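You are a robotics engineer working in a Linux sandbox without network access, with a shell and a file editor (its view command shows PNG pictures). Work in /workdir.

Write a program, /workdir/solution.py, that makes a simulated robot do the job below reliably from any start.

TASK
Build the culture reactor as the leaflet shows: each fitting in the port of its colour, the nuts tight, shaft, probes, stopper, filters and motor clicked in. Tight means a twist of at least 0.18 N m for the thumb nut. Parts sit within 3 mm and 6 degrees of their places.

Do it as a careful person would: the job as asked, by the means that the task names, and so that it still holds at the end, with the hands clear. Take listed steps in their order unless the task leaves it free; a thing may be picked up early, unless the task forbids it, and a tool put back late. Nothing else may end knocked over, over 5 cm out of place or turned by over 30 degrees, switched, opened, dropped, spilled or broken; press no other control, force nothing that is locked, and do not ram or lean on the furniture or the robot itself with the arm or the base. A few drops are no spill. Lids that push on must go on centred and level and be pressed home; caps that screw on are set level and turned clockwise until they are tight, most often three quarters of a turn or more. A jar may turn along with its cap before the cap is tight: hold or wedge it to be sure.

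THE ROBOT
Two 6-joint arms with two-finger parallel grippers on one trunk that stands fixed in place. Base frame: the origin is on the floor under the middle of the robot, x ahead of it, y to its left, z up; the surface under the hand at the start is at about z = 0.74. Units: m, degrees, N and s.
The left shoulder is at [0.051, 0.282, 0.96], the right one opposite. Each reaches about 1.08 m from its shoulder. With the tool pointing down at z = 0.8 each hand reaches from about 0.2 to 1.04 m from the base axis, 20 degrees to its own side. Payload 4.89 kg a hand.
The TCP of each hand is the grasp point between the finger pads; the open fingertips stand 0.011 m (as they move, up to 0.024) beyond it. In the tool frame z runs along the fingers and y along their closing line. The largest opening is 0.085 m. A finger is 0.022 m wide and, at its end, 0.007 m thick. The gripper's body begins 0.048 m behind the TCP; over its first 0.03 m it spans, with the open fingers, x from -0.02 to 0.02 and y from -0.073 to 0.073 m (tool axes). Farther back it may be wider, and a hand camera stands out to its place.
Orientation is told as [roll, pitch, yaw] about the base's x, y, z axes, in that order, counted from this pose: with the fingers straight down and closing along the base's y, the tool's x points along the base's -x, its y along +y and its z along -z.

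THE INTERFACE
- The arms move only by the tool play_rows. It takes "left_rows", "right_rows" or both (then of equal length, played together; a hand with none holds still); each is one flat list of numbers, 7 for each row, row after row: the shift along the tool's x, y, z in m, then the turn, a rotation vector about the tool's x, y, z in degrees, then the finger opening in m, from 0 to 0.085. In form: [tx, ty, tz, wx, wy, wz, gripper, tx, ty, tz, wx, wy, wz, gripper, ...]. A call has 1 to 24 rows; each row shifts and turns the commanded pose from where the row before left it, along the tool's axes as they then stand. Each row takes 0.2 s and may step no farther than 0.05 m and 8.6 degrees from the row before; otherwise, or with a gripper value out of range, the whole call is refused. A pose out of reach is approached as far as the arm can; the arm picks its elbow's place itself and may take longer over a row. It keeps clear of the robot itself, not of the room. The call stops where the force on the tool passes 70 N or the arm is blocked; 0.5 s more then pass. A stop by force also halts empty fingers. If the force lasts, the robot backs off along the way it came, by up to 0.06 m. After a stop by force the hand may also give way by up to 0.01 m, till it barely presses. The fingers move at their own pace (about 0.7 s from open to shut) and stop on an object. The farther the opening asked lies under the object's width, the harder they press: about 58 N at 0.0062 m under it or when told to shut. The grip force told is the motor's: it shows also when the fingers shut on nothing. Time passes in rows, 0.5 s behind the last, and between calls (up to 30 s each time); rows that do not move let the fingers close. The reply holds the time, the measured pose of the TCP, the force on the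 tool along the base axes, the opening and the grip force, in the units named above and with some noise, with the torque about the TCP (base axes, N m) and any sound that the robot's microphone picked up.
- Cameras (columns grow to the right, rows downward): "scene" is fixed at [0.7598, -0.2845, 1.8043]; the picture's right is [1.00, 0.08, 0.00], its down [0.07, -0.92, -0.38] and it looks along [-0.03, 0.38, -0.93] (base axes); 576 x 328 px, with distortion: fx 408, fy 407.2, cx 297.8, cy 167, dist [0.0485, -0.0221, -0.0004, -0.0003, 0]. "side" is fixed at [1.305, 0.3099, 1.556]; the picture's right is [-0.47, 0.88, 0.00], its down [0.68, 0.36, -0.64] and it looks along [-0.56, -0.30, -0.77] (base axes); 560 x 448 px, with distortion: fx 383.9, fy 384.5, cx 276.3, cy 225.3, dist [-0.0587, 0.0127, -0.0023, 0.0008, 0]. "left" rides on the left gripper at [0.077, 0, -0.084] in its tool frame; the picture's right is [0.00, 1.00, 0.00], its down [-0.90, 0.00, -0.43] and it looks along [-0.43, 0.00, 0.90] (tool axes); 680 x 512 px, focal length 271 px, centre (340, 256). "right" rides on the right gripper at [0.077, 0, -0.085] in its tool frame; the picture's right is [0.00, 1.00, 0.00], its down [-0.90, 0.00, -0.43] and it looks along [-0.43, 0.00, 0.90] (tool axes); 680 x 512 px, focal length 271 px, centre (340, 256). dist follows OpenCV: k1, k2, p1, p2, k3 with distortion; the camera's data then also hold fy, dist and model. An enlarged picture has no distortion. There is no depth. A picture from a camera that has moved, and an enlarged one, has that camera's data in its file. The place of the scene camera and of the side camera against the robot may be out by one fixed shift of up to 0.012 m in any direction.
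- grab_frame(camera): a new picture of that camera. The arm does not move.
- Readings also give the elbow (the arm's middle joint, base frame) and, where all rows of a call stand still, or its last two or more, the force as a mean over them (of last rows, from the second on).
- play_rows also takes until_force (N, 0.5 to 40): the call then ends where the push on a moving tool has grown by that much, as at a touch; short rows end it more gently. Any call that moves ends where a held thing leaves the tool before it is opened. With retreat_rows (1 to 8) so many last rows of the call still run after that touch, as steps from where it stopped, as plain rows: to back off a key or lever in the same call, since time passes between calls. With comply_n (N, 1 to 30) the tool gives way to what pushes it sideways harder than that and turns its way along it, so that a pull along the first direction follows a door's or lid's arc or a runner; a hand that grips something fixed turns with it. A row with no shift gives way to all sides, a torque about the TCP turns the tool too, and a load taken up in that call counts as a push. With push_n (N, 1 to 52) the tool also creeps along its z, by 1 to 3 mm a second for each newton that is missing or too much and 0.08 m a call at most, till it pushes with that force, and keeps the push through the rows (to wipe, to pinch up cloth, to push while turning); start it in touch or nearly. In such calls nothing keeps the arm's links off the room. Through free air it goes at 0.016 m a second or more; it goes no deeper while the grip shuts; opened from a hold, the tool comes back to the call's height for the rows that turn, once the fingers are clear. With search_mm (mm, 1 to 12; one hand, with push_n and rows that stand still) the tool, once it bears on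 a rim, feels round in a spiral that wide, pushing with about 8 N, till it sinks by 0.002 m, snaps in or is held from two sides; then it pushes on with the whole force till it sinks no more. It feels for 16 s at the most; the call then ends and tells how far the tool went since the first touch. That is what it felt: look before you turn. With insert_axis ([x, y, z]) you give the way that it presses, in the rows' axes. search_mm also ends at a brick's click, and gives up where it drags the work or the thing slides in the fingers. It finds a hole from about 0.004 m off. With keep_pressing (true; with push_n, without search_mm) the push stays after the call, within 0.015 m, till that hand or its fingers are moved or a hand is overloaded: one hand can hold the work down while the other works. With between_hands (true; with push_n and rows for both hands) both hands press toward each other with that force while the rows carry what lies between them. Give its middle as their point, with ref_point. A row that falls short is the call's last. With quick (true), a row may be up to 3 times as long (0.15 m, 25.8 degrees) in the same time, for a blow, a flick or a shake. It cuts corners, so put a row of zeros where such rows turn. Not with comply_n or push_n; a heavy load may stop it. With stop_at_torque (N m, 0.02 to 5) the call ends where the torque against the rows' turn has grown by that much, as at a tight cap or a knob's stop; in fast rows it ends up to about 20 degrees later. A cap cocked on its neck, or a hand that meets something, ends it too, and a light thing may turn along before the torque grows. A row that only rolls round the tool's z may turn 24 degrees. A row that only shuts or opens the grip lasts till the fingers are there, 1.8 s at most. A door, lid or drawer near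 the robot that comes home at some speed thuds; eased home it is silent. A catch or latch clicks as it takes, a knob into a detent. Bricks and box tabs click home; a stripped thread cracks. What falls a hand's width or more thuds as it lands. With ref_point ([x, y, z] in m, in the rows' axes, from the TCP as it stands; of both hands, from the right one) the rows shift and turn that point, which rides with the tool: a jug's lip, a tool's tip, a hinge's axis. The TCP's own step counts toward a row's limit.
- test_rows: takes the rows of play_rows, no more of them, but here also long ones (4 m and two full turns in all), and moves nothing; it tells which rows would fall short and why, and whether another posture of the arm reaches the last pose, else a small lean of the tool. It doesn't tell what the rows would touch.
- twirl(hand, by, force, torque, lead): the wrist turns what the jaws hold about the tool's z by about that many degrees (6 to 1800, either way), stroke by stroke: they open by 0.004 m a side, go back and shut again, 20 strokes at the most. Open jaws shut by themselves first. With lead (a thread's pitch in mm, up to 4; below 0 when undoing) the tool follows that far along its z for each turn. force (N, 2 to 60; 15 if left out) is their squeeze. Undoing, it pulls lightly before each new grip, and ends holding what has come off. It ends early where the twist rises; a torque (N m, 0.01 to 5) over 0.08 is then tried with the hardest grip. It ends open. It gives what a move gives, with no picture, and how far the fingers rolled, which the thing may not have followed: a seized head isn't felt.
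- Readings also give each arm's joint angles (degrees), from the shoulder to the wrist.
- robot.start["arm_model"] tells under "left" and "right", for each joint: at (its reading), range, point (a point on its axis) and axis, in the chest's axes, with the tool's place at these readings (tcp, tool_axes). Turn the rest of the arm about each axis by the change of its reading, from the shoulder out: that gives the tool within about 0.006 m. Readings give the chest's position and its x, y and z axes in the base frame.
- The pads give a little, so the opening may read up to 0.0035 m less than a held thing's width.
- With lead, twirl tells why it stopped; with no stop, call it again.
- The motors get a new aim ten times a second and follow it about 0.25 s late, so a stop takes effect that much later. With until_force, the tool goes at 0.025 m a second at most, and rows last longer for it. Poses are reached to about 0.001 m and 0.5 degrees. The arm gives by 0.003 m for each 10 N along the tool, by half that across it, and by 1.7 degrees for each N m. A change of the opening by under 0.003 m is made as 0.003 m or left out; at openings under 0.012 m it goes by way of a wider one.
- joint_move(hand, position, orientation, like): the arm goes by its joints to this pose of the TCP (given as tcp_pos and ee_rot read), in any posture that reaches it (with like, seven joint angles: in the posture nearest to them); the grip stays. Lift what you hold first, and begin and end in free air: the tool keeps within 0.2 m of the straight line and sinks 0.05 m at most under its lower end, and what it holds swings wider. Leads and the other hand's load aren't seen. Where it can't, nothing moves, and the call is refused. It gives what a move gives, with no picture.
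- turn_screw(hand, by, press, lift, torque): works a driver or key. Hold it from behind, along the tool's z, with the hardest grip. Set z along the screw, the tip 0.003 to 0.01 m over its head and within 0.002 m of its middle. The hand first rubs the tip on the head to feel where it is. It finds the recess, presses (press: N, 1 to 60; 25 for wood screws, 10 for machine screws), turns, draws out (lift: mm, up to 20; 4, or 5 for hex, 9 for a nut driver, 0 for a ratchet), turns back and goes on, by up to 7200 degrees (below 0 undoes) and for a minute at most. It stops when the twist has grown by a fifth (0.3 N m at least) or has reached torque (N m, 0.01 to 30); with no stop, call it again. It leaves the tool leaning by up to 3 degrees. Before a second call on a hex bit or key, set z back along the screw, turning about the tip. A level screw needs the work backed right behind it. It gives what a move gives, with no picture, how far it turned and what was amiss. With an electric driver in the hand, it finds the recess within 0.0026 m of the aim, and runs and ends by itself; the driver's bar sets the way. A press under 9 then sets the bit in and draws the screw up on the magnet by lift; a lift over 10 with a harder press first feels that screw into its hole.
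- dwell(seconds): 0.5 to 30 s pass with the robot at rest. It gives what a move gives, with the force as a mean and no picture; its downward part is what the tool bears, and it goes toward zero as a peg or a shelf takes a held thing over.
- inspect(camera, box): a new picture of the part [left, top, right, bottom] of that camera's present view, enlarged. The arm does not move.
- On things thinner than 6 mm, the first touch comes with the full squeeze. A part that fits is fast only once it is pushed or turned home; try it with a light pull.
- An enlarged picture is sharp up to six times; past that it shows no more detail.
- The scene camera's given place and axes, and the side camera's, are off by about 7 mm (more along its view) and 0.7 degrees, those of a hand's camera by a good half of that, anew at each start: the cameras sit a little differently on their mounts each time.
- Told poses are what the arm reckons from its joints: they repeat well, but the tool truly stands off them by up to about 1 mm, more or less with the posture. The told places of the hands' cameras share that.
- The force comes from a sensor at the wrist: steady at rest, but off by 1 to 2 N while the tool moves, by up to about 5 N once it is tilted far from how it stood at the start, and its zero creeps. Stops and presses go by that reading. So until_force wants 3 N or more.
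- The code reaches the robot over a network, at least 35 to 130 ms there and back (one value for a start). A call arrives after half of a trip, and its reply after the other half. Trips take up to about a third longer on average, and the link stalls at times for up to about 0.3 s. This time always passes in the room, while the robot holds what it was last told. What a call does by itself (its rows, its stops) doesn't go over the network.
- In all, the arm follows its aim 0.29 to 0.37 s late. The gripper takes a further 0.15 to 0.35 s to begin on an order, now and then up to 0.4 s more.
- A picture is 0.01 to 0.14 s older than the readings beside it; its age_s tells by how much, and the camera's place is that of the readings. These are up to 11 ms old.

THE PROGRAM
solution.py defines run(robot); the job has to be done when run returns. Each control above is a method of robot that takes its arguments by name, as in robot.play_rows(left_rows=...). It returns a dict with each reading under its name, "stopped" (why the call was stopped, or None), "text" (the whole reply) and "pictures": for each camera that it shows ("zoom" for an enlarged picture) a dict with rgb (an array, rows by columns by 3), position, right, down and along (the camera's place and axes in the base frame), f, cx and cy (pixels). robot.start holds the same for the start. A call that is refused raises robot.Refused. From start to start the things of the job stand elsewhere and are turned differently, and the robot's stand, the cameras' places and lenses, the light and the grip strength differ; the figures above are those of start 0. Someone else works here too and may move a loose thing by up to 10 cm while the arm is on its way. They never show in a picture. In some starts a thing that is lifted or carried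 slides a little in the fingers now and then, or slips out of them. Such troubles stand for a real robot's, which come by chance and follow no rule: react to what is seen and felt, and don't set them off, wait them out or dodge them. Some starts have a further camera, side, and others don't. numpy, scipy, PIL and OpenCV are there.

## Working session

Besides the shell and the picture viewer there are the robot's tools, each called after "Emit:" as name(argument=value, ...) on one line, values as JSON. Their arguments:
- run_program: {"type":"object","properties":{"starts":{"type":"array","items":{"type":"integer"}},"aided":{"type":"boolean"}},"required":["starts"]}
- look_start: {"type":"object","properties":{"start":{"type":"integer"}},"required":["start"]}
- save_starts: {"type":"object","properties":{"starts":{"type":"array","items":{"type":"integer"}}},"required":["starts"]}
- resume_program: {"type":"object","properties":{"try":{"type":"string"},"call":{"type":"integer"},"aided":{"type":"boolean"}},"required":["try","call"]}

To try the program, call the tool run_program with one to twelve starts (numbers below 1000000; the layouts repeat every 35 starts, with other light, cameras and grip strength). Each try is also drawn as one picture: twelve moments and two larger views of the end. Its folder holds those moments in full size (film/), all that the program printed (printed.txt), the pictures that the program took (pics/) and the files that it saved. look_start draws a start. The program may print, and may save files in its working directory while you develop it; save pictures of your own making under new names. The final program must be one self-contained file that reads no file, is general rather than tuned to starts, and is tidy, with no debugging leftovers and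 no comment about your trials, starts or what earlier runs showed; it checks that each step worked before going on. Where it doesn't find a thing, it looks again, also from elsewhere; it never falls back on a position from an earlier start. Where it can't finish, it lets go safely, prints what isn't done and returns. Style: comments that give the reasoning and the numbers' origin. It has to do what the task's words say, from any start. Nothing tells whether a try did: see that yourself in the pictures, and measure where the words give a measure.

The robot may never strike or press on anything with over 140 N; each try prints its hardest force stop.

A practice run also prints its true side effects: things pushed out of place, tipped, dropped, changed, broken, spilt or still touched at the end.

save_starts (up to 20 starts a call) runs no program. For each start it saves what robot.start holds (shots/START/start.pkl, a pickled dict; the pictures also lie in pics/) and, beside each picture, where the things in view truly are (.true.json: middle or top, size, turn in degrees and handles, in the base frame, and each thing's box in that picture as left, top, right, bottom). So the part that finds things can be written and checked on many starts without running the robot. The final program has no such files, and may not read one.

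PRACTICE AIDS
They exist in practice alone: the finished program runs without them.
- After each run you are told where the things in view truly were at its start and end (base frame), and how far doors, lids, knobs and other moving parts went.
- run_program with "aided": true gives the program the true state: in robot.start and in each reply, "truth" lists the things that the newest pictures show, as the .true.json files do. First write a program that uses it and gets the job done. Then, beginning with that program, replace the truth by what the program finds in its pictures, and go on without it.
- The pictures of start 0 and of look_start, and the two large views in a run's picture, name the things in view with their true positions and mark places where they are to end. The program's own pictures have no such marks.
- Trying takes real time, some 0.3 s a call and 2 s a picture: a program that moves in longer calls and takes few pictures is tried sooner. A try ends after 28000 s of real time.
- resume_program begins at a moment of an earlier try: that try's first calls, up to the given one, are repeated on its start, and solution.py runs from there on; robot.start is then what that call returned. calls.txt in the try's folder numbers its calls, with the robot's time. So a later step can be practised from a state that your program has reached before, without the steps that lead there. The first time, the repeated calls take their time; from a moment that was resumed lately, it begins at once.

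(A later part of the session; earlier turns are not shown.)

```bash
cd /workdir/dev; sed -n 248,284p p6_hand.py; cat p4_arm.py
```

```text
    # ---- putting it in

    def study_hold(self):
        """Measures how the part sits in the fingers. One picture tells little of its distance from the camera, so
        the part is taken to be near where it was gripped, unless it has plainly slid or swung: tells which."""
        thing, others, kind = self.held, self.world.apart_from(self.held), self.held.kind
        view = self.look(thing.middle, thing.shape.ball[1] + 8 * MM)
        (x, y, z), point = self.at[:3, :3].T, touched(kind, self.hold)
        pivot = apply(thing.T, point)
        across, step = np.cross(y, thing.T[:3, 2]), math.degrees(1.4 * MM / thing.shape.ball[1])

        def best(T, shifts, tolerance):
            """The larger a change, the more clearly it has to show: by 0.005 for each degree or mm."""
            way = np.linalg.norm(apply(T, point) + shifts - pivot, axis=1) / MM
            scores = agreement(thing.moved(T), [view], others, shifts, tolerance)[0]
            scores -= 0.005 * (angle(T[:3, 2], thing.T[:3, 2]) + way)
            return scores.max(), shifted(T, shifts[scores.argmax()])

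        def fitted(T, slide, swing):
            trial = thing.moved(T)
            columns = [[*shift, 0, 0, 0] for shift in (slide * x, 0.4 * MM * y, slide * z)]
            columns += [[*np.cross(w, trial.middle - pivot), *w] for w in np.radians([swing * y, swing * across, 3 * T[:3, 2]])]
            refine({trial: np.array(columns).T}, [view], others, FINE)
            return best(trial.T, np.zeros((1, 3)), 0.4 * MM)

        def search(poses, shifts, count, *freedoms):
            trials = sorted((best(T, shifts, 0.6 * MM) for T in poses), key=lambda trial: -trial[0])
            return max((fitted(T, *freedoms) for T in [thing.T, *[T for _, T in trials[:count]]]), key=lambda fit: fit[0])
        slides = shift_grid(0.01, 0.8 * MM, x, z)
        spun = spins(thing.T, np.arange(-24, 25, round(2 * step)) if kind.period else [0])
        if kind.keyed:  # too many turns to try each with every swing
            spun = [thing.T, max(spun, key=lambda T: best(T, slides, 1.2 * MM)[0])]
        slid = search([pose(pivot, turn(y, swing) @ turn(across, roll)) @ pose(-pivot) @ T for T in spun
                       for swing in np.arange(-16, 16, step) for roll in (-step, 0, step)], slides, 8, 2 * MM, 4)
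        kept = search([thing.T], shift_grid(1.6 * MM, 0.4 * MM, *view.T[:3, :2].T), 1, 0.4 * MM, 1.2)
        changed = slid[0] > kept[0] + 0.06
from p3_vision import *


# ---------------------------------------------------------------- one arm

class Trouble(Exception):
    """A step went wrong; it can be tried again after a new look."""


OPEN = 0.085
CAMERA = pose((0.077, 0, -0.084), np.array([[0, -0.903, -0.43], [1, 0, 0], [0, -0.43, 0.903]]))  # in the tool
PICTURE, FOCAL = np.array([680, 512]), 271
CRUISE = 1.12  # TCP height that passes over everything; the leaflet, the tallest thing, ends at 1.0
SLACK, RELEASE = 9 * MM, 7 * MM  # how much wider than a part the fingers are when they come and when they leave
LIFT = 0.04  # how high over the bench a part is carried
TIGHT, ROOMY = 3 * MM, 15 * MM  # room to keep when going straight up or down, and when travelling


def viewpoint(point, yaw, lean, off, distance):
    """The hand's pose from which the camera sees the point at that distance, `off` degrees from the tool's z
    toward the fingers."""
    axes = hand_axes(yaw, lean)
    ray = axes @ turn((0, 1, 0), -off) @ UP
    return pose(point - distance * ray - axes @ CAMERA[:3, 3], axes)


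class Arm:
    def __init__(self, robot, side, world):
        self.robot, self.side, self.world = robot, side, world
        self.sign = 1 if side == 'left' else -1
        self.linkage = Linkage((0.06, 0.42 * self.sign, 0.96))  # the first joint, from robot.start["arm_model"]
        self.home = pose((0.32, 0.55 * self.sign, 1.15), hand_axes(0))  # out of the other arm's way
        self.camera_fix, self.calibrated = np.eye(4), False  # how the camera sits off its told place
        self.held, self.hold = None, None  # the part in the fingers and its pose in the tool's frame
        self.shunned = []  # poses in which the hand failed, and which it does not try again
        self.heard, self.sag = '', np.zeros(6)
        self.read(robot.start)
        self.aim, self.grip = self.at, min(self.opening, OPEN)  # what the arm was last told

    def read(self, reply):
        axes = Rotation.from_euler('xyz', reply[self.side + '_ee_rot'], degrees=True).as_matrix() @ FINGERS_DOWN
        self.at = pose(reply[self.side + '_tcp_pos'], axes)
        self.force, self.torque = (np.array(reply[f'{self.side}_wrist_{what}']) for what in ('force', 'torque'))
        self.opening = reply[self.side + '_opening']
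        self.heard += ' '.join(text for text in reply.get('text', '').split('\n') if 'heard' in text)
        if self.held:
            self.held.T = self.at @ self.hold
        return reply

    # ---- moving

    def play(self, path=(), grip=None, still=0, step=0.04, degrees=8.2, **options):
        """Runs through the poses in rows of at most that step and turn. Gives the reason of an early stop."""
        self.grip = self.grip if grip is None else float(np.clip(grip, 0, OPEN))
        fine = [T for A, B in zip([self.aim, *path], path) for T in line(A, B, step / 4, degrees / 4)]
        rows, stopped = [], None
        for T, following in itertools.zip_longest(fine, fine[1:]):
            farther = np.full(6, np.inf) if following is None else motion(self.aim, following)
            if np.linalg.norm(farther[:3]) > step or np.linalg.norm(farther[3:]) > degrees:
                rows.append([*motion(self.aim, T), self.grip])
                self.aim = T
        rows += [[0] * 6 + [self.grip]] * still
        for k in range(0, len(rows), 24):
            flat = [round(float(value), 7) for row in rows[k:k + 24] for value in row]
            stopped = self.read(self.robot.play_rows(**{self.side + '_rows': flat}, **options))['stopped']
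            if stopped:
                break
        if stopped: log('    stop', mm(self.at[:3, 3]), 'aim', dm(self.at, self.aim)[0], self.force, self.torque, stopped[:90])  # dev
        if stopped or 'push_n' in options:
            self.aim = self.at
        if self.held and (self.opening < self.held.kind.narrowest - 4 * MM or 'left the tool' in (stopped or '')):
            thing, self.held = self.held, None
            self.play(grip=thing.kind.width + SLACK, still=1)  # shut fingers might still cage it, and drop it from on high
            thing.T, thing.kind, thing.lost = standing(*thing.middle[:2]), KINDS[thing.name], True
            raise Trouble(f'the {thing.name} slipped out of the fingers')
        return stopped

    def move(self, path=(), **options):
        stopped = self.play(path, **options)
        if stopped:
            raise Trouble(stopped)

    def steer(self, T, **options):
        """Goes straight to a pose near by, allowing for how far the arm stands off its aim. Part of that is
        the joints' play, which comes out differently each time, so it is averaged over the last moves."""
        log('    off', *dm(self.aim, self.at))  # dev
        self.check_arrival(self.aim)
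        self.sag = (self.sag + motion(self.at, self.aim)) / 2
        stopped = self.play([T @ pose(self.sag[:3], turn(self.sag[3:], np.linalg.norm(self.sag[3:])))], still=1, **options)
        if not stopped or 'blocked' in stopped:
            self.check_arrival(T)
        return stopped

    def check_arrival(self, T):
        """The wrist's sensor does not feel what the arm's links touch, but the hand then falls short."""
        if np.linalg.norm((self.at - T)[:3, 3]) > 8 * MM:
            self.shunned.append(T)
            self.rise(0.05)
            raise Trouble('something holds the arm up')

    def room(self, path, opening, ignore=()):
        """For each pose, how far the hand, its load and the wrist stay from everything else."""
        ignore = [*ignore, self.held]
        elbow, fore, first, second = self.linkage.chain(self.linkage.joints(path)[0])[0]
        # The links as rows of balls. The wrist's are tubes 80 mm across whose caps stand out a little beyond the
        # joints; the forearm ends 67 mm beyond its joint.
        tubes = [(fore, elbow, 0.073, (0, 0.1, 0.2, 0.3, 0.45, 0.6)), (fore, first, 0.053, (-0.2, 0.3, 0.65)),
                 (first, second, 0.052, (-0.15, 0.3, 0.7, 1.15)), (second, path[:, :3, 3], 0.052, (-0.08, 0.1))]
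        balls, radii = zip(*[(a + k * (b - a), radius) for a, b, radius, shares in tubes for k in shares])
        room = (self.world.clearance(np.stack(balls, 1), ignore, 0.093) - radii).min(1)
        return np.minimum(room, self.world.room(hand_shape(round(opening / MM)), path, ignore))

    def laden_room(self, path, opening):
        if not self.held:
            return self.room(path, opening)
        return np.minimum(self.room(path, self.opening), self.world.room(self.held.shape, path @ self.hold, [self.held]))

    def climb(self, T, z):
        """The poses from T up to that height, drawing back toward the shoulder only as far as the reach demands.
        The last two joints hardly move in this, so they may be a little past their planned ends."""
        back = unit((self.linkage.foot - T[:3, 3]) * (1, 1, 0))
        path = np.tile(T, (max(math.ceil((z - T[2, 3]) / 0.01), 0) + 1, 1, 1))
        path[:, 2, 3] += 0.01 * np.arange(len(path))
        for k in range(1, len(path)):
            reached = self.linkage.joints(path[k:], 4)[1]
            if reached.all():
                break
            if not reached[0]:
                steps = np.tile(path[k], (14, 1, 1))
                steps[:, :3, 3] += np.outer(np.arange(1, 15) * 2 * MM, back)
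                reached = self.linkage.joints(steps, 4)[1]
                if not reached.any():
                    return path[:k]
                path[k:, :2, 3] = steps[reached.argmax(), :2, 3]
        return path

    def open_above(self, T, opening, ignore=(), least=TIGHT):
        """Whether the hand can come down to the pose from above."""
        path = self.climb(T, CRUISE)
        return all(self.room(part, opening, ignore).min() > least for part in (path[1:6], path[6:14], path[14::2]) if len(part))

    def lowered(self, up, across, down):
        """The same way, but with the held part as near the bench as leaves room, so that it cannot fall far.
        To a high place it climbs 0.2 m before the end at the latest, which is well off the base."""
        path = np.concatenate([down[:1], up[-1:], across])
        load = path @ self.hold
        spare = (load[:, 2, :3] @ self.held.shape.skin.T).min(1) + load[:, 2, 3] - TABLE - LIFT
        high_end, path, spare = spare[0] > 0.02, path[1:], spare[1:]
        if high_end:
            spare *= np.linalg.norm((path - path[-1])[:, :2, 3], axis=1) > 0.2
        drops, free = np.zeros(len(path)), spare > 0
        for drop in np.arange(0.02, spare.max() + 0.02, 0.02):
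            if free.any():
                poses = raised(path[free], -np.minimum(drop, spare[free]))
                free[free] = self.linkage.joints(poses)[1] & (self.laden_room(poses, self.grip) > ROOMY)
                drops[free] = np.minimum(drop, spare[free])
                free &= spare > drop
        if high_end:
            drops = np.minimum.accumulate(drops)  # once up, it stays up
        path = raised(path, -minimum_filter1d(drops, 3))  # each pose then lies in its neighbours' free columns too
        up, down = (way[:max((way[:, 2, 3] <= end[2, 3]).sum(), 1)] for way, end in ((up, path[0]), (down, path[-1])))
        return up, np.concatenate([path[1:], down[-1:]]), down

    def go(self, T, grip=None):
        """Goes up, across and down to the pose, as low as leaves room. Empty fingers change their opening
        on the way across. Where there is only a narrow way, it goes slowly and stops at a touch."""
        grip = self.grip if grip is None or self.held else grip
        top = max(self.aim[2, 3], T[2, 3])
        for narrow, z in itertools.product((False, True), (0, *np.arange(top, max(top, CRUISE) + 0.15, 0.04))):
            up, down = self.climb(self.aim, z), self.climb(T, z)
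            across = self.linkage.sweep(up[-1], down[-1])
            openings = np.linspace(grip, self.grip, 1 + math.ceil(abs(grip - self.grip) / 0.025))
            if any(self.laden_room(across[::-2], opening).min() < (2 * TIGHT if narrow else ROOMY) for opening in openings):
                continue
            rooms = self.laden_room(up[::2], self.grip), self.laden_room(down[::2], grip)
            if all(room.min() > min(TIGHT / 2, room[0] - 1 * MM) - 2 * MM * narrow for room in rooms):
                if narrow: log('  NARROW')  # dev
                care = {'until_force': 10} if narrow else {}
                if self.held and max(len(up), len(down)) > 2:
                    up, across, down = self.lowered(up, across, down)
                self.move(up[1:], step=0.03, **care)
                self.move(across, grip=grip, step=0.025 if self.held else 0.04, **care)  # what slips is not flung far
                self.move(down[-2::-1], step=0.03, **care)
                self.sag = np.zeros(6)
                return
        raise Trouble('there is no clear way for the hand')

    def rise(self, by):
        """Rises out of a touch, and forgets what the touch may have left between the arm's aim and its place."""
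        self.move(self.climb(self.aim, self.aim[2, 3] + by)[1:], step=0.02, still=1)
        log('    risen', *dm(self.aim, self.at))  # dev
        self.aim = self.at

    def park(self):
        if np.abs(self.aim - self.home).max() > 0.01:
            self.go(self.home)

    # ---- looking

    def picture(self, box):
        reply = self.robot.inspect(camera=self.side, box=[int(round(edge)) for edge in box])
        return View(reply['pictures']['zoom'], self)

    def look(self, point, radius):
        """An enlarged picture that holds a ball of that radius round the point. It is taken once the arm is at
        rest, since a picture is older than the readings that tell the camera's place."""
        self.move(still=1)
        seen = apply(inverse(self.at @ CAMERA @ self.camera_fix), point)
        slant = np.linalg.norm(seen) / seen[2]  # things look stretched toward the picture's border
        half = PICTURE / 2 * np.clip(radius * FOCAL * slant / seen[2] / (PICTURE[1] / 2), 1 / 6, 1)
        middle = np.clip(seen[:2] / seen[2] * FOCAL + PICTURE / 2, half, PICTURE - half)
        return self.picture([*(middle - half), *(middle + half)])

    def sees(self, path, point, ignore):
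        """From which of the poses the camera has a free line to the point."""
        eyes = (path @ CAMERA)[:, :3, 3]
        sight = point + unit(eyes - point)[:, None] * np.arange(0.012, 0.15, 0.006)[:, None]
        return self.world.clearance(sight, [*ignore, self.held], 0.01).min(1) > 3 * MM

    def peer(self, thing, point, radius, distance, yaw=None, slant=10):
        """Goes to where the camera sees the point from about that distance, yaw and slant, and takes a picture."""
        yaw = bearing(-self.aim[:3, 0]) if yaw is None else yaw
        choices = np.array(list(itertools.product(range(0, 360, 15), (-20, 0, 20, 35), (0, 10, 25), (1, 1.4, 2))))
        poses = np.array([viewpoint(point, y, lean, off, distance * far) for y, lean, off, far in choices])
        y, lean, off, far = choices.T
        cost = np.abs(wrap(y - yaw)) / 6 + np.abs(lean) + np.abs(lean + off - slant) + 50 * far
        cost += 100 * ~self.sees(poses, point, [thing])
        order = [k for k in np.argsort(cost) if self.linkage.joints(poses[k])[1][0]]
        for k in order[:200]:
            if self.laden_room(poses[k:k + 1], OPEN)[0] > ROOMY and self.open_above(poses[k], OPEN):
                self.go(poses[k], grip=OPEN)  # open fingers hide the least
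                return self.look(point, radius)
        raise Trouble(f'the camera cannot be brought to the {thing.name}')
```

```bash
cd /workdir/dev; cat p7_job.py
```

```text
from p6_hand import *


# ---------------------------------------------------------------- the whole job

# Points of the bench that the left hand looks at, with its yaw and lean; the right hand's are mirrored.
SURVEY = ((0.62, 0.38, 0, -8), (0.86, 0.45, 75, 0), (0.98, 0.36, 0, 14), (0.92, 0.10, -30, 14), (0.68, 0.08, -90, -8),
          (0.42, 0.08, -150, -8), (0.40, 0.30, -150, -8))
NEAR = 0.805  # from this distance to the base's middle, the arm works all three studs with the fingers down
ATTEMPTS, SEARCHES = 8, 9  # how many tries and how many surveys of the bench one step may take
CLICKS = ('stirrer shaft', 'blanking stopper', 'temperature probe', 'oxygen probe', 'acidity probe', 'filter', 'motor')
FITTINGS = {'blanking stopper': ('black', 14), 'temperature probe': ('yellow', 60), 'oxygen probe': ('blue', 70),
            'acidity probe': ('red', 70), 'vent condenser': ('orange', 40), 'air pipe': ('green', 75)}  # port, stem

# The leaflet's steps: the part, what it goes on, and its Seat. The lower rings are let go early,
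# where the palm is still clear of the shaft's top, and slide down the rest.
STEPS = [('stirrer shaft', 'base', (0, 0, BEARING_FLOOR), 18, 0),
         ('steel impeller', 'stirrer shaft', (0, 0, 18), 103, 26),
         ('spacer sleeve', 'stirrer shaft', (0, 0, 37), 84, 14),
         ('plastic impeller', 'stirrer shaft', (0, 0, 57), 64, 0),
         ('head plate', 'base', (0, 0, VESSEL_TOP), 38, 0),
         *[('thumb nut', 'base', (*round_about(STUD_CIRCLE, a), VESSEL_TOP + PLATE_TOP), 16, 6) for a in STUD_ANGLES],
         ('drive coupling', 'stirrer shaft', (0, 0, 107), 14, 0),
         *[(name, 'head plate', (*round_about(PORT_CIRCLE, PORTS[port]), COLLAR_TOP - stem), stem, 0)
           for name, (port, stem) in FITTINGS.items()],
         ('filter', 'vent condenser', (0, 0, 77), 9, 0),
         ('filter', 'air pipe', (0, 0, 112), 9, 0),
         ('motor', 'head plate', (0, 0, 13), 29, 0)]


class Job:
    def __init__(self, robot):
        self.robot, self.world = robot, World()
        self.hands = [Hand(robot, side, self.world) for side in ('left', 'right')]
        self.base, self.builder = self.world.one('base'), None
        self.ready = False  # whether the base is within reach and measured
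        self.surveys, self.fitted = 0, []

    def use(self, hand):
        """Only one hand is over the bench at a time."""
        for other in self.hands:
            if other is not hand:
                other.park()
        return hand

    def on_bench(self):
        """The small parts that lie about."""
        return [t for t in self.world.things if t.kind and not t.carrier and t.name not in BIG
                and not any(hand.held is t for hand in self.hands)]

    # ---- finding things

    def survey(self):
        """Pictures of the whole bench from 0.48 m above it, each time from somewhat different places."""
        views, aside = [], 0.06 * heading(135 * self.surveys) * (self.surveys > 0)
        self.surveys += 1
        for hand in sorted(self.hands, key=lambda hand: hand is (self.builder or self.hands[0])):
            for x, y, yaw, lean in SURVEY:
                point = aside + (x, y * hand.sign, TABLE)
                T = viewpoint(point, yaw * hand.sign, lean, 8, 0.48 / math.cos(math.radians(lean + 8)))
                if hand.linkage.reaches(T):
                    self.use(hand).go(T, grip=OPEN)
                    hand.move(still=1)
                    views.append(hand.picture([140, 0, 540, 301]))  # the part that is clear of the fingers
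        return views

    def nearest_hand(self, point):
        """The building hand, whose camera is known best, unless the point is far from it."""
        return self.use(min(self.hands, key=lambda hand: flat_distance(point, hand.linkage.foot) - 0.1 * (hand is self.builder)))

    def find_lost(self):
        world = self.world
        for again in range(3):
            if not any(thing.lost for thing in world.things):
                break
            self.ready &= not self.base.lost
            for thing in self.on_bench():  # as a last resort: one part may have been taken for another
                thing.lost |= again == 2
            views = self.survey()
            find_big_things(views, world)
            if self.builder:  # the reactor hides much from afar
                for yaw in (0, 90, 180, 270):
                    with contextlib.suppress(Trouble):
                        views.append(self.use(self.builder).peer(self.base, self.base.middle, 0.17, 0.38, yaw, 25))
            found = find_small_parts(views, world, self.on_bench())
            log('survey', [(t.name[:5], mm(t.middle[:2])) for t in world.things[1:] if t.name in BIG], 'LOST' * any(t.lost for t in world.things), [t.name for t in world.things if t.lost], views)  # dev
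            for thing in found if self.builder else ():  # what has fallen may lie in any way
                with contextlib.suppress(Trouble):
                    self.nearest_hand(thing.middle).examine(thing)
            places = Plan(views).clutter([t for t in world.things[1:] if not t.lost], world.shelves())
            log('clutter', mm(places[:8]))  # dev
            for _ in range(4):
                lost = [thing for thing in world.things if thing.lost and thing.name not in BIG]
                if lost and places:
                    with contextlib.suppress(Trouble):
                        self.nearest_hand(places[0]).scrutinise(lost, places[0])
                    places = [place for place in places if np.linalg.norm((place - places[0]) * (1, 1, 0.3)) > 0.02]

    def take_stock(self):
        for hand in self.hands:
            hand.rise(CRUISE + 0.01 - hand.aim[2, 3])
        self.find_lost()
        rack = self.world.one('rack')
        self.builder = min(self.hands, key=lambda hand: max(flat_distance(self.base.middle, hand.linkage.foot),
                                                            flat_distance(rack.middle, hand.linkage.foot) - 0.06))

    def measure_base(self, yaws):
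        """Measures the base; from several sides, also how the camera sits on its mount."""
        hand, (seen, others) = self.use(self.builder), self.world.whole(self.base)
        top = apply(seen.T, (0, 0, VESSEL_TOP * MM))
        outward = bearing(top - hand.linkage.foot)
        views = [hand.peer(self.base, top, 0.1, distance, outward + yaw, slant)
                 for yaw, (distance, slant) in zip(yaws, itertools.cycle([(0.19, 25), (0.28, 10)]))]
        seen.T = best_poses(seen, spins(seen.T, range(-12, 13, 2)), views, others, shift_grid(0.015, 1.5 * MM), 1.5 * MM)[0]
        if agreement(seen, views, others, tolerance=1.5 * MM)[0][0] < PRESENT:
            hand.miss(self.base, 'the base is not where it was')
        arms = [hand] if len(views) > 2 else []
        refine({seen: freedom(3 * MM, yaw=2)}, views, others, (2 * MM, *FINE, 0.3 * MM), arms)
        log('base', mm(seen.T[:3, 3]), '%.2f' % bearing(seen.T[:, 0]), dm(self.base.T, seen.T), 'agree %.2f %.2f' % (agreement(seen, views, others)[0][0], agreement(seen, views, others, tolerance=1.5 * MM)[0][0]), dm(np.eye(4), hand.camera_fix), *[(seen, v) for v in views])  # dev
        hand.calibrated |= bool(arms)
        self.world.move(self.base, seen.T)

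    # ---- making room

    def space(self, points, ignore):
        """How far each place on the bench is from the nearest thing or from the edge."""
        skins = np.concatenate([thing.skin[::3, :2] for thing in self.world.apart_from(*ignore)])
        return np.minimum(KDTree(skins).query(points[:, :2])[0], self.world.inside_bench(points) - 0.005)

    def free_spots(self, thing, ignore=()):
        """Places on the bench within reach of the building arm, those that are roomy and near the part first."""
        grid = np.mgrid[0.3:1:0.015, -0.5:0.6:0.015].reshape(2, -1).T
        grid = grid[[0.4 < flat_distance(point, self.builder.linkage.foot) < 0.89 for point in grid]]
        room = self.space(grid, [thing, *ignore]) - thing.shape.ball[1]
        merit = np.minimum(room, 0.08) - 0.1 * np.linalg.norm(grid - thing.middle[:2], axis=1)
        spots = []
        for k in np.argsort(-merit):
            if room[k] > 0.006 and all(flat_distance(grid[k], spot) > 0.05 for spot in spots):
                spots.append(grid[k])
        return spots[:16]

    def rack_seat(self, thing):
        return Seat(self.world.one('rack'), rack_place(thing.name), RACK_TOP - RACK_FLOOR)

    def placings(self, hand, thing, grasp, spot, tilts, new=lambda T: True):
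        """The seats on the spot in which the hand can set the part down with that grasp, its axis at one of the tilts."""
        kind, opening = thing.kind, thing.kind.width + RELEASE
        if spot is None:
            if hand.puts(thing, grasp, self.rack_seat(thing)) is not None:
                yield self.rack_seat(thing)
            return
        for tilt in tilts:
            for spin in np.array([90, 270][:2 if tilt else 1]) - bearing(grasp[:3, 1]):  # keeps the closing line level
                rest = kind.rest(tilt, spin)
                frames = np.array([standing(*spot, yaw=yaw) @ rest for yaw in ALL_ROUND])
                for frame in hand.stances(frames[list(map(new, frames))], grasp, opening, HOVER, thing):
                    yield Seat(None, frame)
                    if not tilt and not kind.keyed:
                        break

    def laying(self, hand, thing, grasp):
        """A seat on the bench in which the part is upright if it can stand, and else flat, or as nearly so as the
        grasp allows; it topples the rest of the way."""
        best, spots = 0 if thing.kind.stands else thing.kind.rests[0], self.free_spots(thing)[:8]
        tilts = sorted([best, *range(10, 180, 10)], key=lambda tilt: abs(tilt - best))
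        tilts = [tilt for tilt in tilts if abs(tilt - angle(grasp[:3, 2], -UP)) < 63]
        return next((seat for tilt in tilts for spot in spots for seat in self.placings(hand, thing, grasp, spot, [tilt])), None)

    def relocation(self, thing, suits, spots):
        """A hand, a grasp and a seat that suits, on one of the spots; the spot None is the part's hole in the rack."""
        def way(T):
            return tuple(np.round(3 * T[:3, 1 if thing.kind.keyed else 2]))
        takes, kind = {}, thing.kind
        tilts = [0] * bool(kind.stands) + kind.rests[:1] * (not kind.period)
        for hand in self.hands:  # with the fingers as nearly straight down as may be, a few for each lean
            every = sorted(hand.takes(thing), key=lambda grasp: round((thing.T @ grasp)[2, 2], 2))
            leans = itertools.groupby(every, lambda grasp: round(grasp[2, 2], 2))
            takes[hand] = [grasp for _, same in leans for grasp in itertools.islice(same, 2 if thing.kind.keyed else 3)]
        for spot in spots:
            tried = set()
            for hand in sorted(self.hands, key=lambda hand: hand is not self.builder):
                for grasp in takes[hand]:
                    for seat in self.placings(hand, thing, grasp, spot, tilts, lambda T: way(T) not in tried):
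                        if way(seat.T) not in tried and suits(seat.T):
                            return hand, grasp, seat
                        tried.add(way(seat.T))
        return None

    def relocate(self, thing, suits, spots=None):
        """Sets the part down in a pose that suits, if there is a way to."""
        spots = spots or [None] * (thing.name in RACK and not thing.carrier) + self.free_spots(thing)
        return self.transfer(thing, lambda: self.relocation(thing, suits, spots))

    def transfer(self, thing, plan):
        """Moves the part as the plan says, if that gives a hand, a grasp and a seat."""
        view = None
        for _ in range(3):  # the plan is made again once the hand that is to take the part has measured it
            found = plan()
            if not found:
                return False
            hand, grasp, seat = found
            if view and view.arm is hand:
                break
            view = self.use(hand).examine(thing)
        log('relocate', thing.name, hand.side, mm(seat.T[:2, 3]), 'lean %.0f' % angle(-grasp[:3, 2], UP), 'tilt %.0f to %.0f' % (thing.tilt, angle(seat.T[:3, 2], UP)))  # dev
        hand.pick(thing, grasp, view)
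        hand.release(seat, hand.place(seat))
        return True

    def rough_move(self, thing):
        """A hand, a grasp and a seat that get the part into the open and no less upright, pinched wherever it can be."""
        usual, best = KINDS[thing.name], (np.inf, None, None)
        hands = sorted(self.hands, key=lambda hand: flat_distance(thing.middle, hand.linkage.foot))
        for hand, thing.kind in itertools.product(hands, [usual, *usual.pinches]):
            # For a part that stands, the grasp most nearly along its axis; for one that lies, most nearly across it.
            takes = sorted(hand.takes(thing), key=lambda grasp: grasp[2, 2] if usual.stands else abs(grasp[2, 2]))
            for grasp in takes[:3]:
                seat = self.laying(hand, thing, grasp)
                amiss = abs(angle(seat.T[:3, 2], UP) - 90 * (not usual.stands)) if seat else np.inf
                best = min(best, (amiss, thing.kind, (hand, grasp, seat)), key=lambda option: option[0])
            if best[0] < 15:
                break
        thing.kind = best[1] or usual
        return best[2]

    def shift_roughly(self, thing):
        try:
            if not self.transfer(thing, lambda: self.rough_move(thing)):
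                return False
        finally:
            if not any(hand.held for hand in self.hands):
                thing.kind = KINDS[thing.name]
        self.nearest_hand(thing.middle).examine(thing)
        return True

    def dig_out(self, thing):
        """Takes away a part that stands close to the end of this one that is less hemmed in."""
        movable = [t for t in self.on_bench() + self.world.laden(self.world.one('rack'))[1:] if t is not thing]
        ends = apply(thing.T, np.array([[0.1], [0.9]]) * thing.kind.length * UP)
        end = min(ends, key=lambda end: sum(math.exp(-flat_distance(t.middle, end) / 0.03) for t in self.world.apart_from(thing)))
        near = sorted(movable, key=lambda t: flat_distance(t.middle, end))
        return any(self.shift_roughly(t) for t in near if flat_distance(t.middle, end) < 0.06)

    def put_down(self, hand, anyhow=False):
        """Puts the held part back in its hole in the rack or, failing that, on a free spot."""
        thing, grasp = hand.held, inverse(hand.hold)
        seats = self.placings(hand, thing, grasp, None, []) if thing.name in RACK and not (anyhow or thing.lost) else iter(())
        seat = next(seats, None) or self.laying(hand, thing, grasp)
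        if seat is None:
            raise Trouble(f'there is nowhere to put the {thing.name} down')
        log('put down', thing.name, mm(seat.T[:3, 3]))  # dev
        self.use(hand).release(seat, hand.place(seat))

    def clear_away(self, thing, points):
        """Moves the part to where it is well away from all the points, if there is a way to."""
        tree = KDTree(points[:, :2])
        return self.relocate(thing, lambda T: tree.query(thing.moved(T).skin[:, :2])[0].min() > 0.04)

    def make_room(self, thing, suits):
        """Clears the spot with the fewest small parts on it, of those to which the part could then be moved."""
        small = [t for t in self.on_bench() if t is not thing]
        everything, radius = self.world.things, thing.shape.ball[1]

        def blockers(spot):
            return [t for t in small if flat_distance(t.middle, spot) < radius + t.shape.ball[1] + 0.01]
        for spot in sorted(self.free_spots(thing, small), key=lambda spot: len(blockers(spot))):
            self.world.things = self.world.apart_from(*blockers(spot))
            found = self.relocation(thing, suits, [spot])
            self.world.things = everything
            if found and all(self.clear_away(t, shift_grid(radius, 0.01) + (*spot, 0)) for t in blockers(spot)):
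                return self.relocate(thing, suits, [spot])
        return False

    def could(self, thing, seat, steepest):
        """A test of whether the building hand could take the part to the seat from a given pose."""
        def test(T):
            before, thing.T = thing.T, T
            grasp = self.builder.plan(thing, seat, steepest)
            thing.T = before
            return grasp is not None
        return test

    def base_near(self):
        """Whether the base is near enough, or has to do since the plate covers the wall by which it is slid."""
        covered = self.world.one('head plate').carrier is not None
        return covered or flat_distance(self.base.middle, self.builder.linkage.foot) < NEAR + 0.012

    def base_slide(self, stuck):
        """The shortest slide that brings the base within reach past the stuck parts, and the parts in its way."""
        base, foot, options = self.base, self.builder.linkage.foot, []
        if self.base_near():
            return np.zeros(3), []
        things = [t for t in self.world.apart_from(base) if not t.carrier]
        skins = [apply(inverse(base.T), t.skin[::3])[:, :2] for t in things]
        for shift in shift_grid(0.22, 0.01):
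            if NEAR - 0.04 < flat_distance(base.middle + shift, foot) < NEAR:
                way = np.linspace(0.2, 1, 5)[:, None, None] * (shift @ base.T[:3, :3])[:2]
                blockers = [t for t, skin in zip(things, skins) if within(skin - way, base.shape.box[:, :2], 0.012).any()]
                if all(t.kind and t not in stuck for t in blockers):
                    options.append((np.linalg.norm(shift) + 0.05 * len(blockers), shift, blockers))
        if not options:
            raise Trouble('there is no room to bring the base within reach')
        return min(options, key=lambda option: option[0])[1:]

    def cut_off(self, shift):
        """The loose parts that no hand could take once the base is slid so and the reactor has its full height."""
        self.world.things.append(Thing('reactor', base_shape().drum(20, 210, 55), shifted(self.base.T, shift)))
        parts = [t for t in self.on_bench() if all(next(hand.takes(t), None) is None for hand in self.hands)]
        self.world.things.pop()
        return parts

    def set_up_base(self):
        """Brings the base within reach and measures it. First go the parts that lie in its way, and those that
        would end up out of reach behind it."""
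        stuck = []
        for _ in range(12):
            shift, blockers = self.base_slide(stuck)
            way = np.concatenate([self.base.skin + k * shift for k in (0.5, 1)])
            if shift.any(): log('draw', mm(shift), [t.name for t in blockers])  # dev
            if blockers:
                if not self.clear_away(blockers[0], way) and not self.loosen(blockers[0]):
                    stuck.append(blockers[0])
                continue
            for thing in self.cut_off(shift):
                log('draw', 'cut off', thing.name)  # dev
                self.clear_away(thing, way)
            if shift.any():
                self.measure_base([0])
                self.builder.drag(self.base, shift)
            self.measure_base([0, 80, 150, -150, -80])
            self.ready = self.base_near()  # a slide may end early
            if self.ready:
                return
        raise Trouble('the base cannot be brought within reach')

    def draw_plate_near(self, plate):
        """Pulls the plate, which no hand can lift from where it lies, as far toward an arm as its way is clear."""
        hand = min(self.hands, key=lambda hand: flat_distance(plate.middle, hand.linkage.foot))
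        far = flat_distance(plate.middle, hand.linkage.foot)
        self.use(hand).examine(plate)
        for shift in sorted(shift_grid(0.1, 0.02), key=lambda shift: flat_distance(plate.middle + shift, hand.linkage.foot)):
            if flat_distance(plate.middle + shift, hand.linkage.foot) > far - 0.02:
                return
            way = raised(line(plate.T, shifted(plate.T, shift)), 0.01)
            if self.world.room(plate.shape, way, [plate]).min() > 0.01 and hand.pull(plate, shift):
                log('pulled', mm(shift))  # dev
                raise Trouble('the head plate had to be pulled nearer')

    def push_clear(self, thing):
        """Pushes a part that lies awkwardly toward where there is more room and an arm is nearer."""
        shifts = np.array([length * heading(way) for way in range(0, 360, 15) for length in (0.03, 0.06, 0.09, 0.13, 0.17)])
        ends = thing.middle + shifts
        far = np.min([np.linalg.norm((ends - hand.linkage.foot)[:, :2], axis=1) for hand in self.hands], 0)
        merit = np.minimum(self.space(ends, [thing]), 0.08) - 0.15 * np.linalg.norm(shifts, axis=1) - np.maximum(far - 0.87, 0) / 2
        hindered = min(self.world.room(thing.shape, raised(thing.T[None], 3 * MM), [thing])[0], 0) - 2 * MM
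        for k in np.argsort(-merit)[:60]:
            way = raised(line(thing.T, shifted(thing.T, shifts[k])), 3 * MM)
            if self.world.inside_bench(ends[k]) > 0.05 and self.world.room(thing.shape, way, [thing]).min() > hindered:
                for hand in self.hands:
                    if self.use(hand).shove(thing, shifts[k]):
                        hand.examine(thing)
                        return True
        return False

    def loosen(self, thing, lift=True):
        """Changes how an awkward part lies, or what lies round it. Tells whether anything could be done."""
        on_top = thing.foot[2] > TABLE + 0.03  # from there, a push would only drop it once more
        remedies = [self.dig_out, self.push_clear] if on_top else [self.push_clear, self.dig_out]
        remedies = [self.shift_roughly] * lift + remedies * (not thing.kind.keyed and not thing.carrier)
        return any(free(thing) for free in remedies)

    # ---- building

    def fetch(self, thing, seat):
        """Gets the part into the building hand, in a grasp that serves for the seat."""
        hand = self.builder
        direct = self.could(thing, seat, thing.kind.lean)
        for remedy in range(9):
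            if direct(thing.T):
                view = self.use(hand).examine(thing)
                grasp = hand.plan(thing, seat, thing.kind.lean)
                if grasp is not None:
                    log('pick', thing.name, 'lean %.0f' % angle(-grasp[:3, 2], UP), mm(grasp[:3, 3]))  # dev
                    return hand.pick(thing, grasp, view)
            if self.relocate(thing, direct) or self.make_room(thing, direct):
                continue
            if thing.kind.keyed:
                self.draw_plate_near(thing)
            # Failing that, it is first laid so that it can be stood up from there.
            stand = self.rack_seat(thing) if thing.name in RACK else Seat(None, standing(*self.free_spots(thing)[0]))
            standable = self.could(thing, stand, 60)
            if thing.tilt >= 25 and not thing.kind.period and not standable(thing.T) and self.relocate(thing, standable):
                continue
            if not self.loosen(thing, lift=remedy % 4 < 3):
                break
        for hand in self.hands:
            hand.shunned.clear()
        thing.lost = not thing.carrier  # it may lie otherwise than thought
        raise Trouble(f'there is no way to bring the {thing.name} to its place')

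    def fit_in(self, thing, seat):
        """Takes the step up from wherever it stands: the part loose, in the hand, or in its seat."""
        hand = self.builder
        if thing.carrier is seat.host:
            thing.T = seat.T
        else:
            if hand.held is not thing:
                self.fetch(thing, seat)
            spin = self.use(hand).place(seat)
            if thing.name in CLICKS and not hand.clicked() and angle(hand.aim[:3, 2], -UP) < 8:
                hand.push(28)  # with much more it would slide in the fingers
                log('  push', hand.force, hand.heard)  # dev
            hand.release(seat, spin)
        if thing.name in CLICKS and not hand.clicked():
            self.use(hand).press(thing)
        if thing.name == 'thumb nut':
            self.use(hand).tighten(thing)
        self.use(hand).confirm(thing, seat)
        # What has twice borne more than any push fit takes, and sits right, is home even if no click was heard.
        if thing.name in CLICKS and not hand.clicked() and hand.worked.count(thing) < 2:
            raise Trouble(f'the {thing.name} did not click')
        self.fitted.append(thing)

    def look_in_seat(self, thing, seat):
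        """What slipped over its seat may have dropped in, where it hardly shows from afar."""
        if self.ready and not self.base.lost:
            self.measure_base([0])  # or else it is the reactor that has moved
            thing.T, thing.carrier, thing.lost = seat.T, seat.host, False
            try:
                self.use(self.builder).confirm(thing, seat)
            except Trouble:
                thing.lost = thing.lost or thing.carrier is seat.host

    def choose(self, name):
        """The part of that name to go on with: one in the hand or on the reactor, else the nearest."""
        parts = [t for t in self.world.named(name) if t not in self.fitted and not t.lost]
        if not parts:
            raise Trouble(f'the {name} cannot be found')
        return min(parts, key=lambda t: (t is not self.builder.held, t.foot[2] < TABLE + 0.05,
                                         flat_distance(t.middle, self.builder.linkage.foot)))

    def step(self, name, host, at, depth, short):
        seat, surveys = Seat(self.world.one(host), pose(np.array(at) * MM), depth, short), self.surveys
        self.builder.heard = ''
        for attempt in range(ATTEMPTS):
            if self.surveys >= surveys + SEARCHES:
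                break
            try:
                for hand in self.hands:
                    if hand.held and hand.held.lost:  # it is somewhere in the hand, and is best seen on the bench
                        self.put_down(hand)
                for thing in self.world.named(name):
                    if thing.lost and (flat_distance(thing.middle, seat.mouth) < 0.03 or self.surveys > surveys + 2):
                        self.look_in_seat(thing, seat)
                self.find_lost()
                for hand in self.hands:  # a part in the hand gets one more try as it is held
                    if hand.held and (hand is not self.builder or hand.held.name != name or hand.misses > 1):
                        self.put_down(hand, anyhow=hand.misses > 2)
                if not self.ready or attempt == 3:
                    self.set_up_base()
                return self.fit_in(self.choose(name), seat)
            except Exception as trouble:  # whatever it was, a new look and another attempt beat stopping half way
                print(f'{name}, attempt {attempt + 1}: {trouble}')
                log('TROUBLE', trouble, *[__import__('traceback').format_exc()[-600:]] * (not isinstance(trouble, Trouble)))  # dev
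        raise Trouble(f'the {name} could not be fitted')

    def stand_back(self):
        """Leaves the hands empty and clear of the bench."""
        for hand in self.hands:
            for _ in range(3):
                with contextlib.suppress(Trouble):
                    if hand.held:
                        self.put_down(hand)
                    hand.park()

    def stages(self):  # dev
        return [self.take_stock, *[functools.partial(self.step, *step) for step in STEPS]]  # dev


def run(robot):
    job = Job(robot)
    try:
        job.take_stock()
        for step in STEPS:
            job.step(*step)
        print('The reactor is built.')
    except Trouble as trouble:
        print(f'Stopped: {trouble}. Not fitted:', ', '.join(step[0] for step in STEPS[len(job.fitted):]))
    job.stand_back()
```

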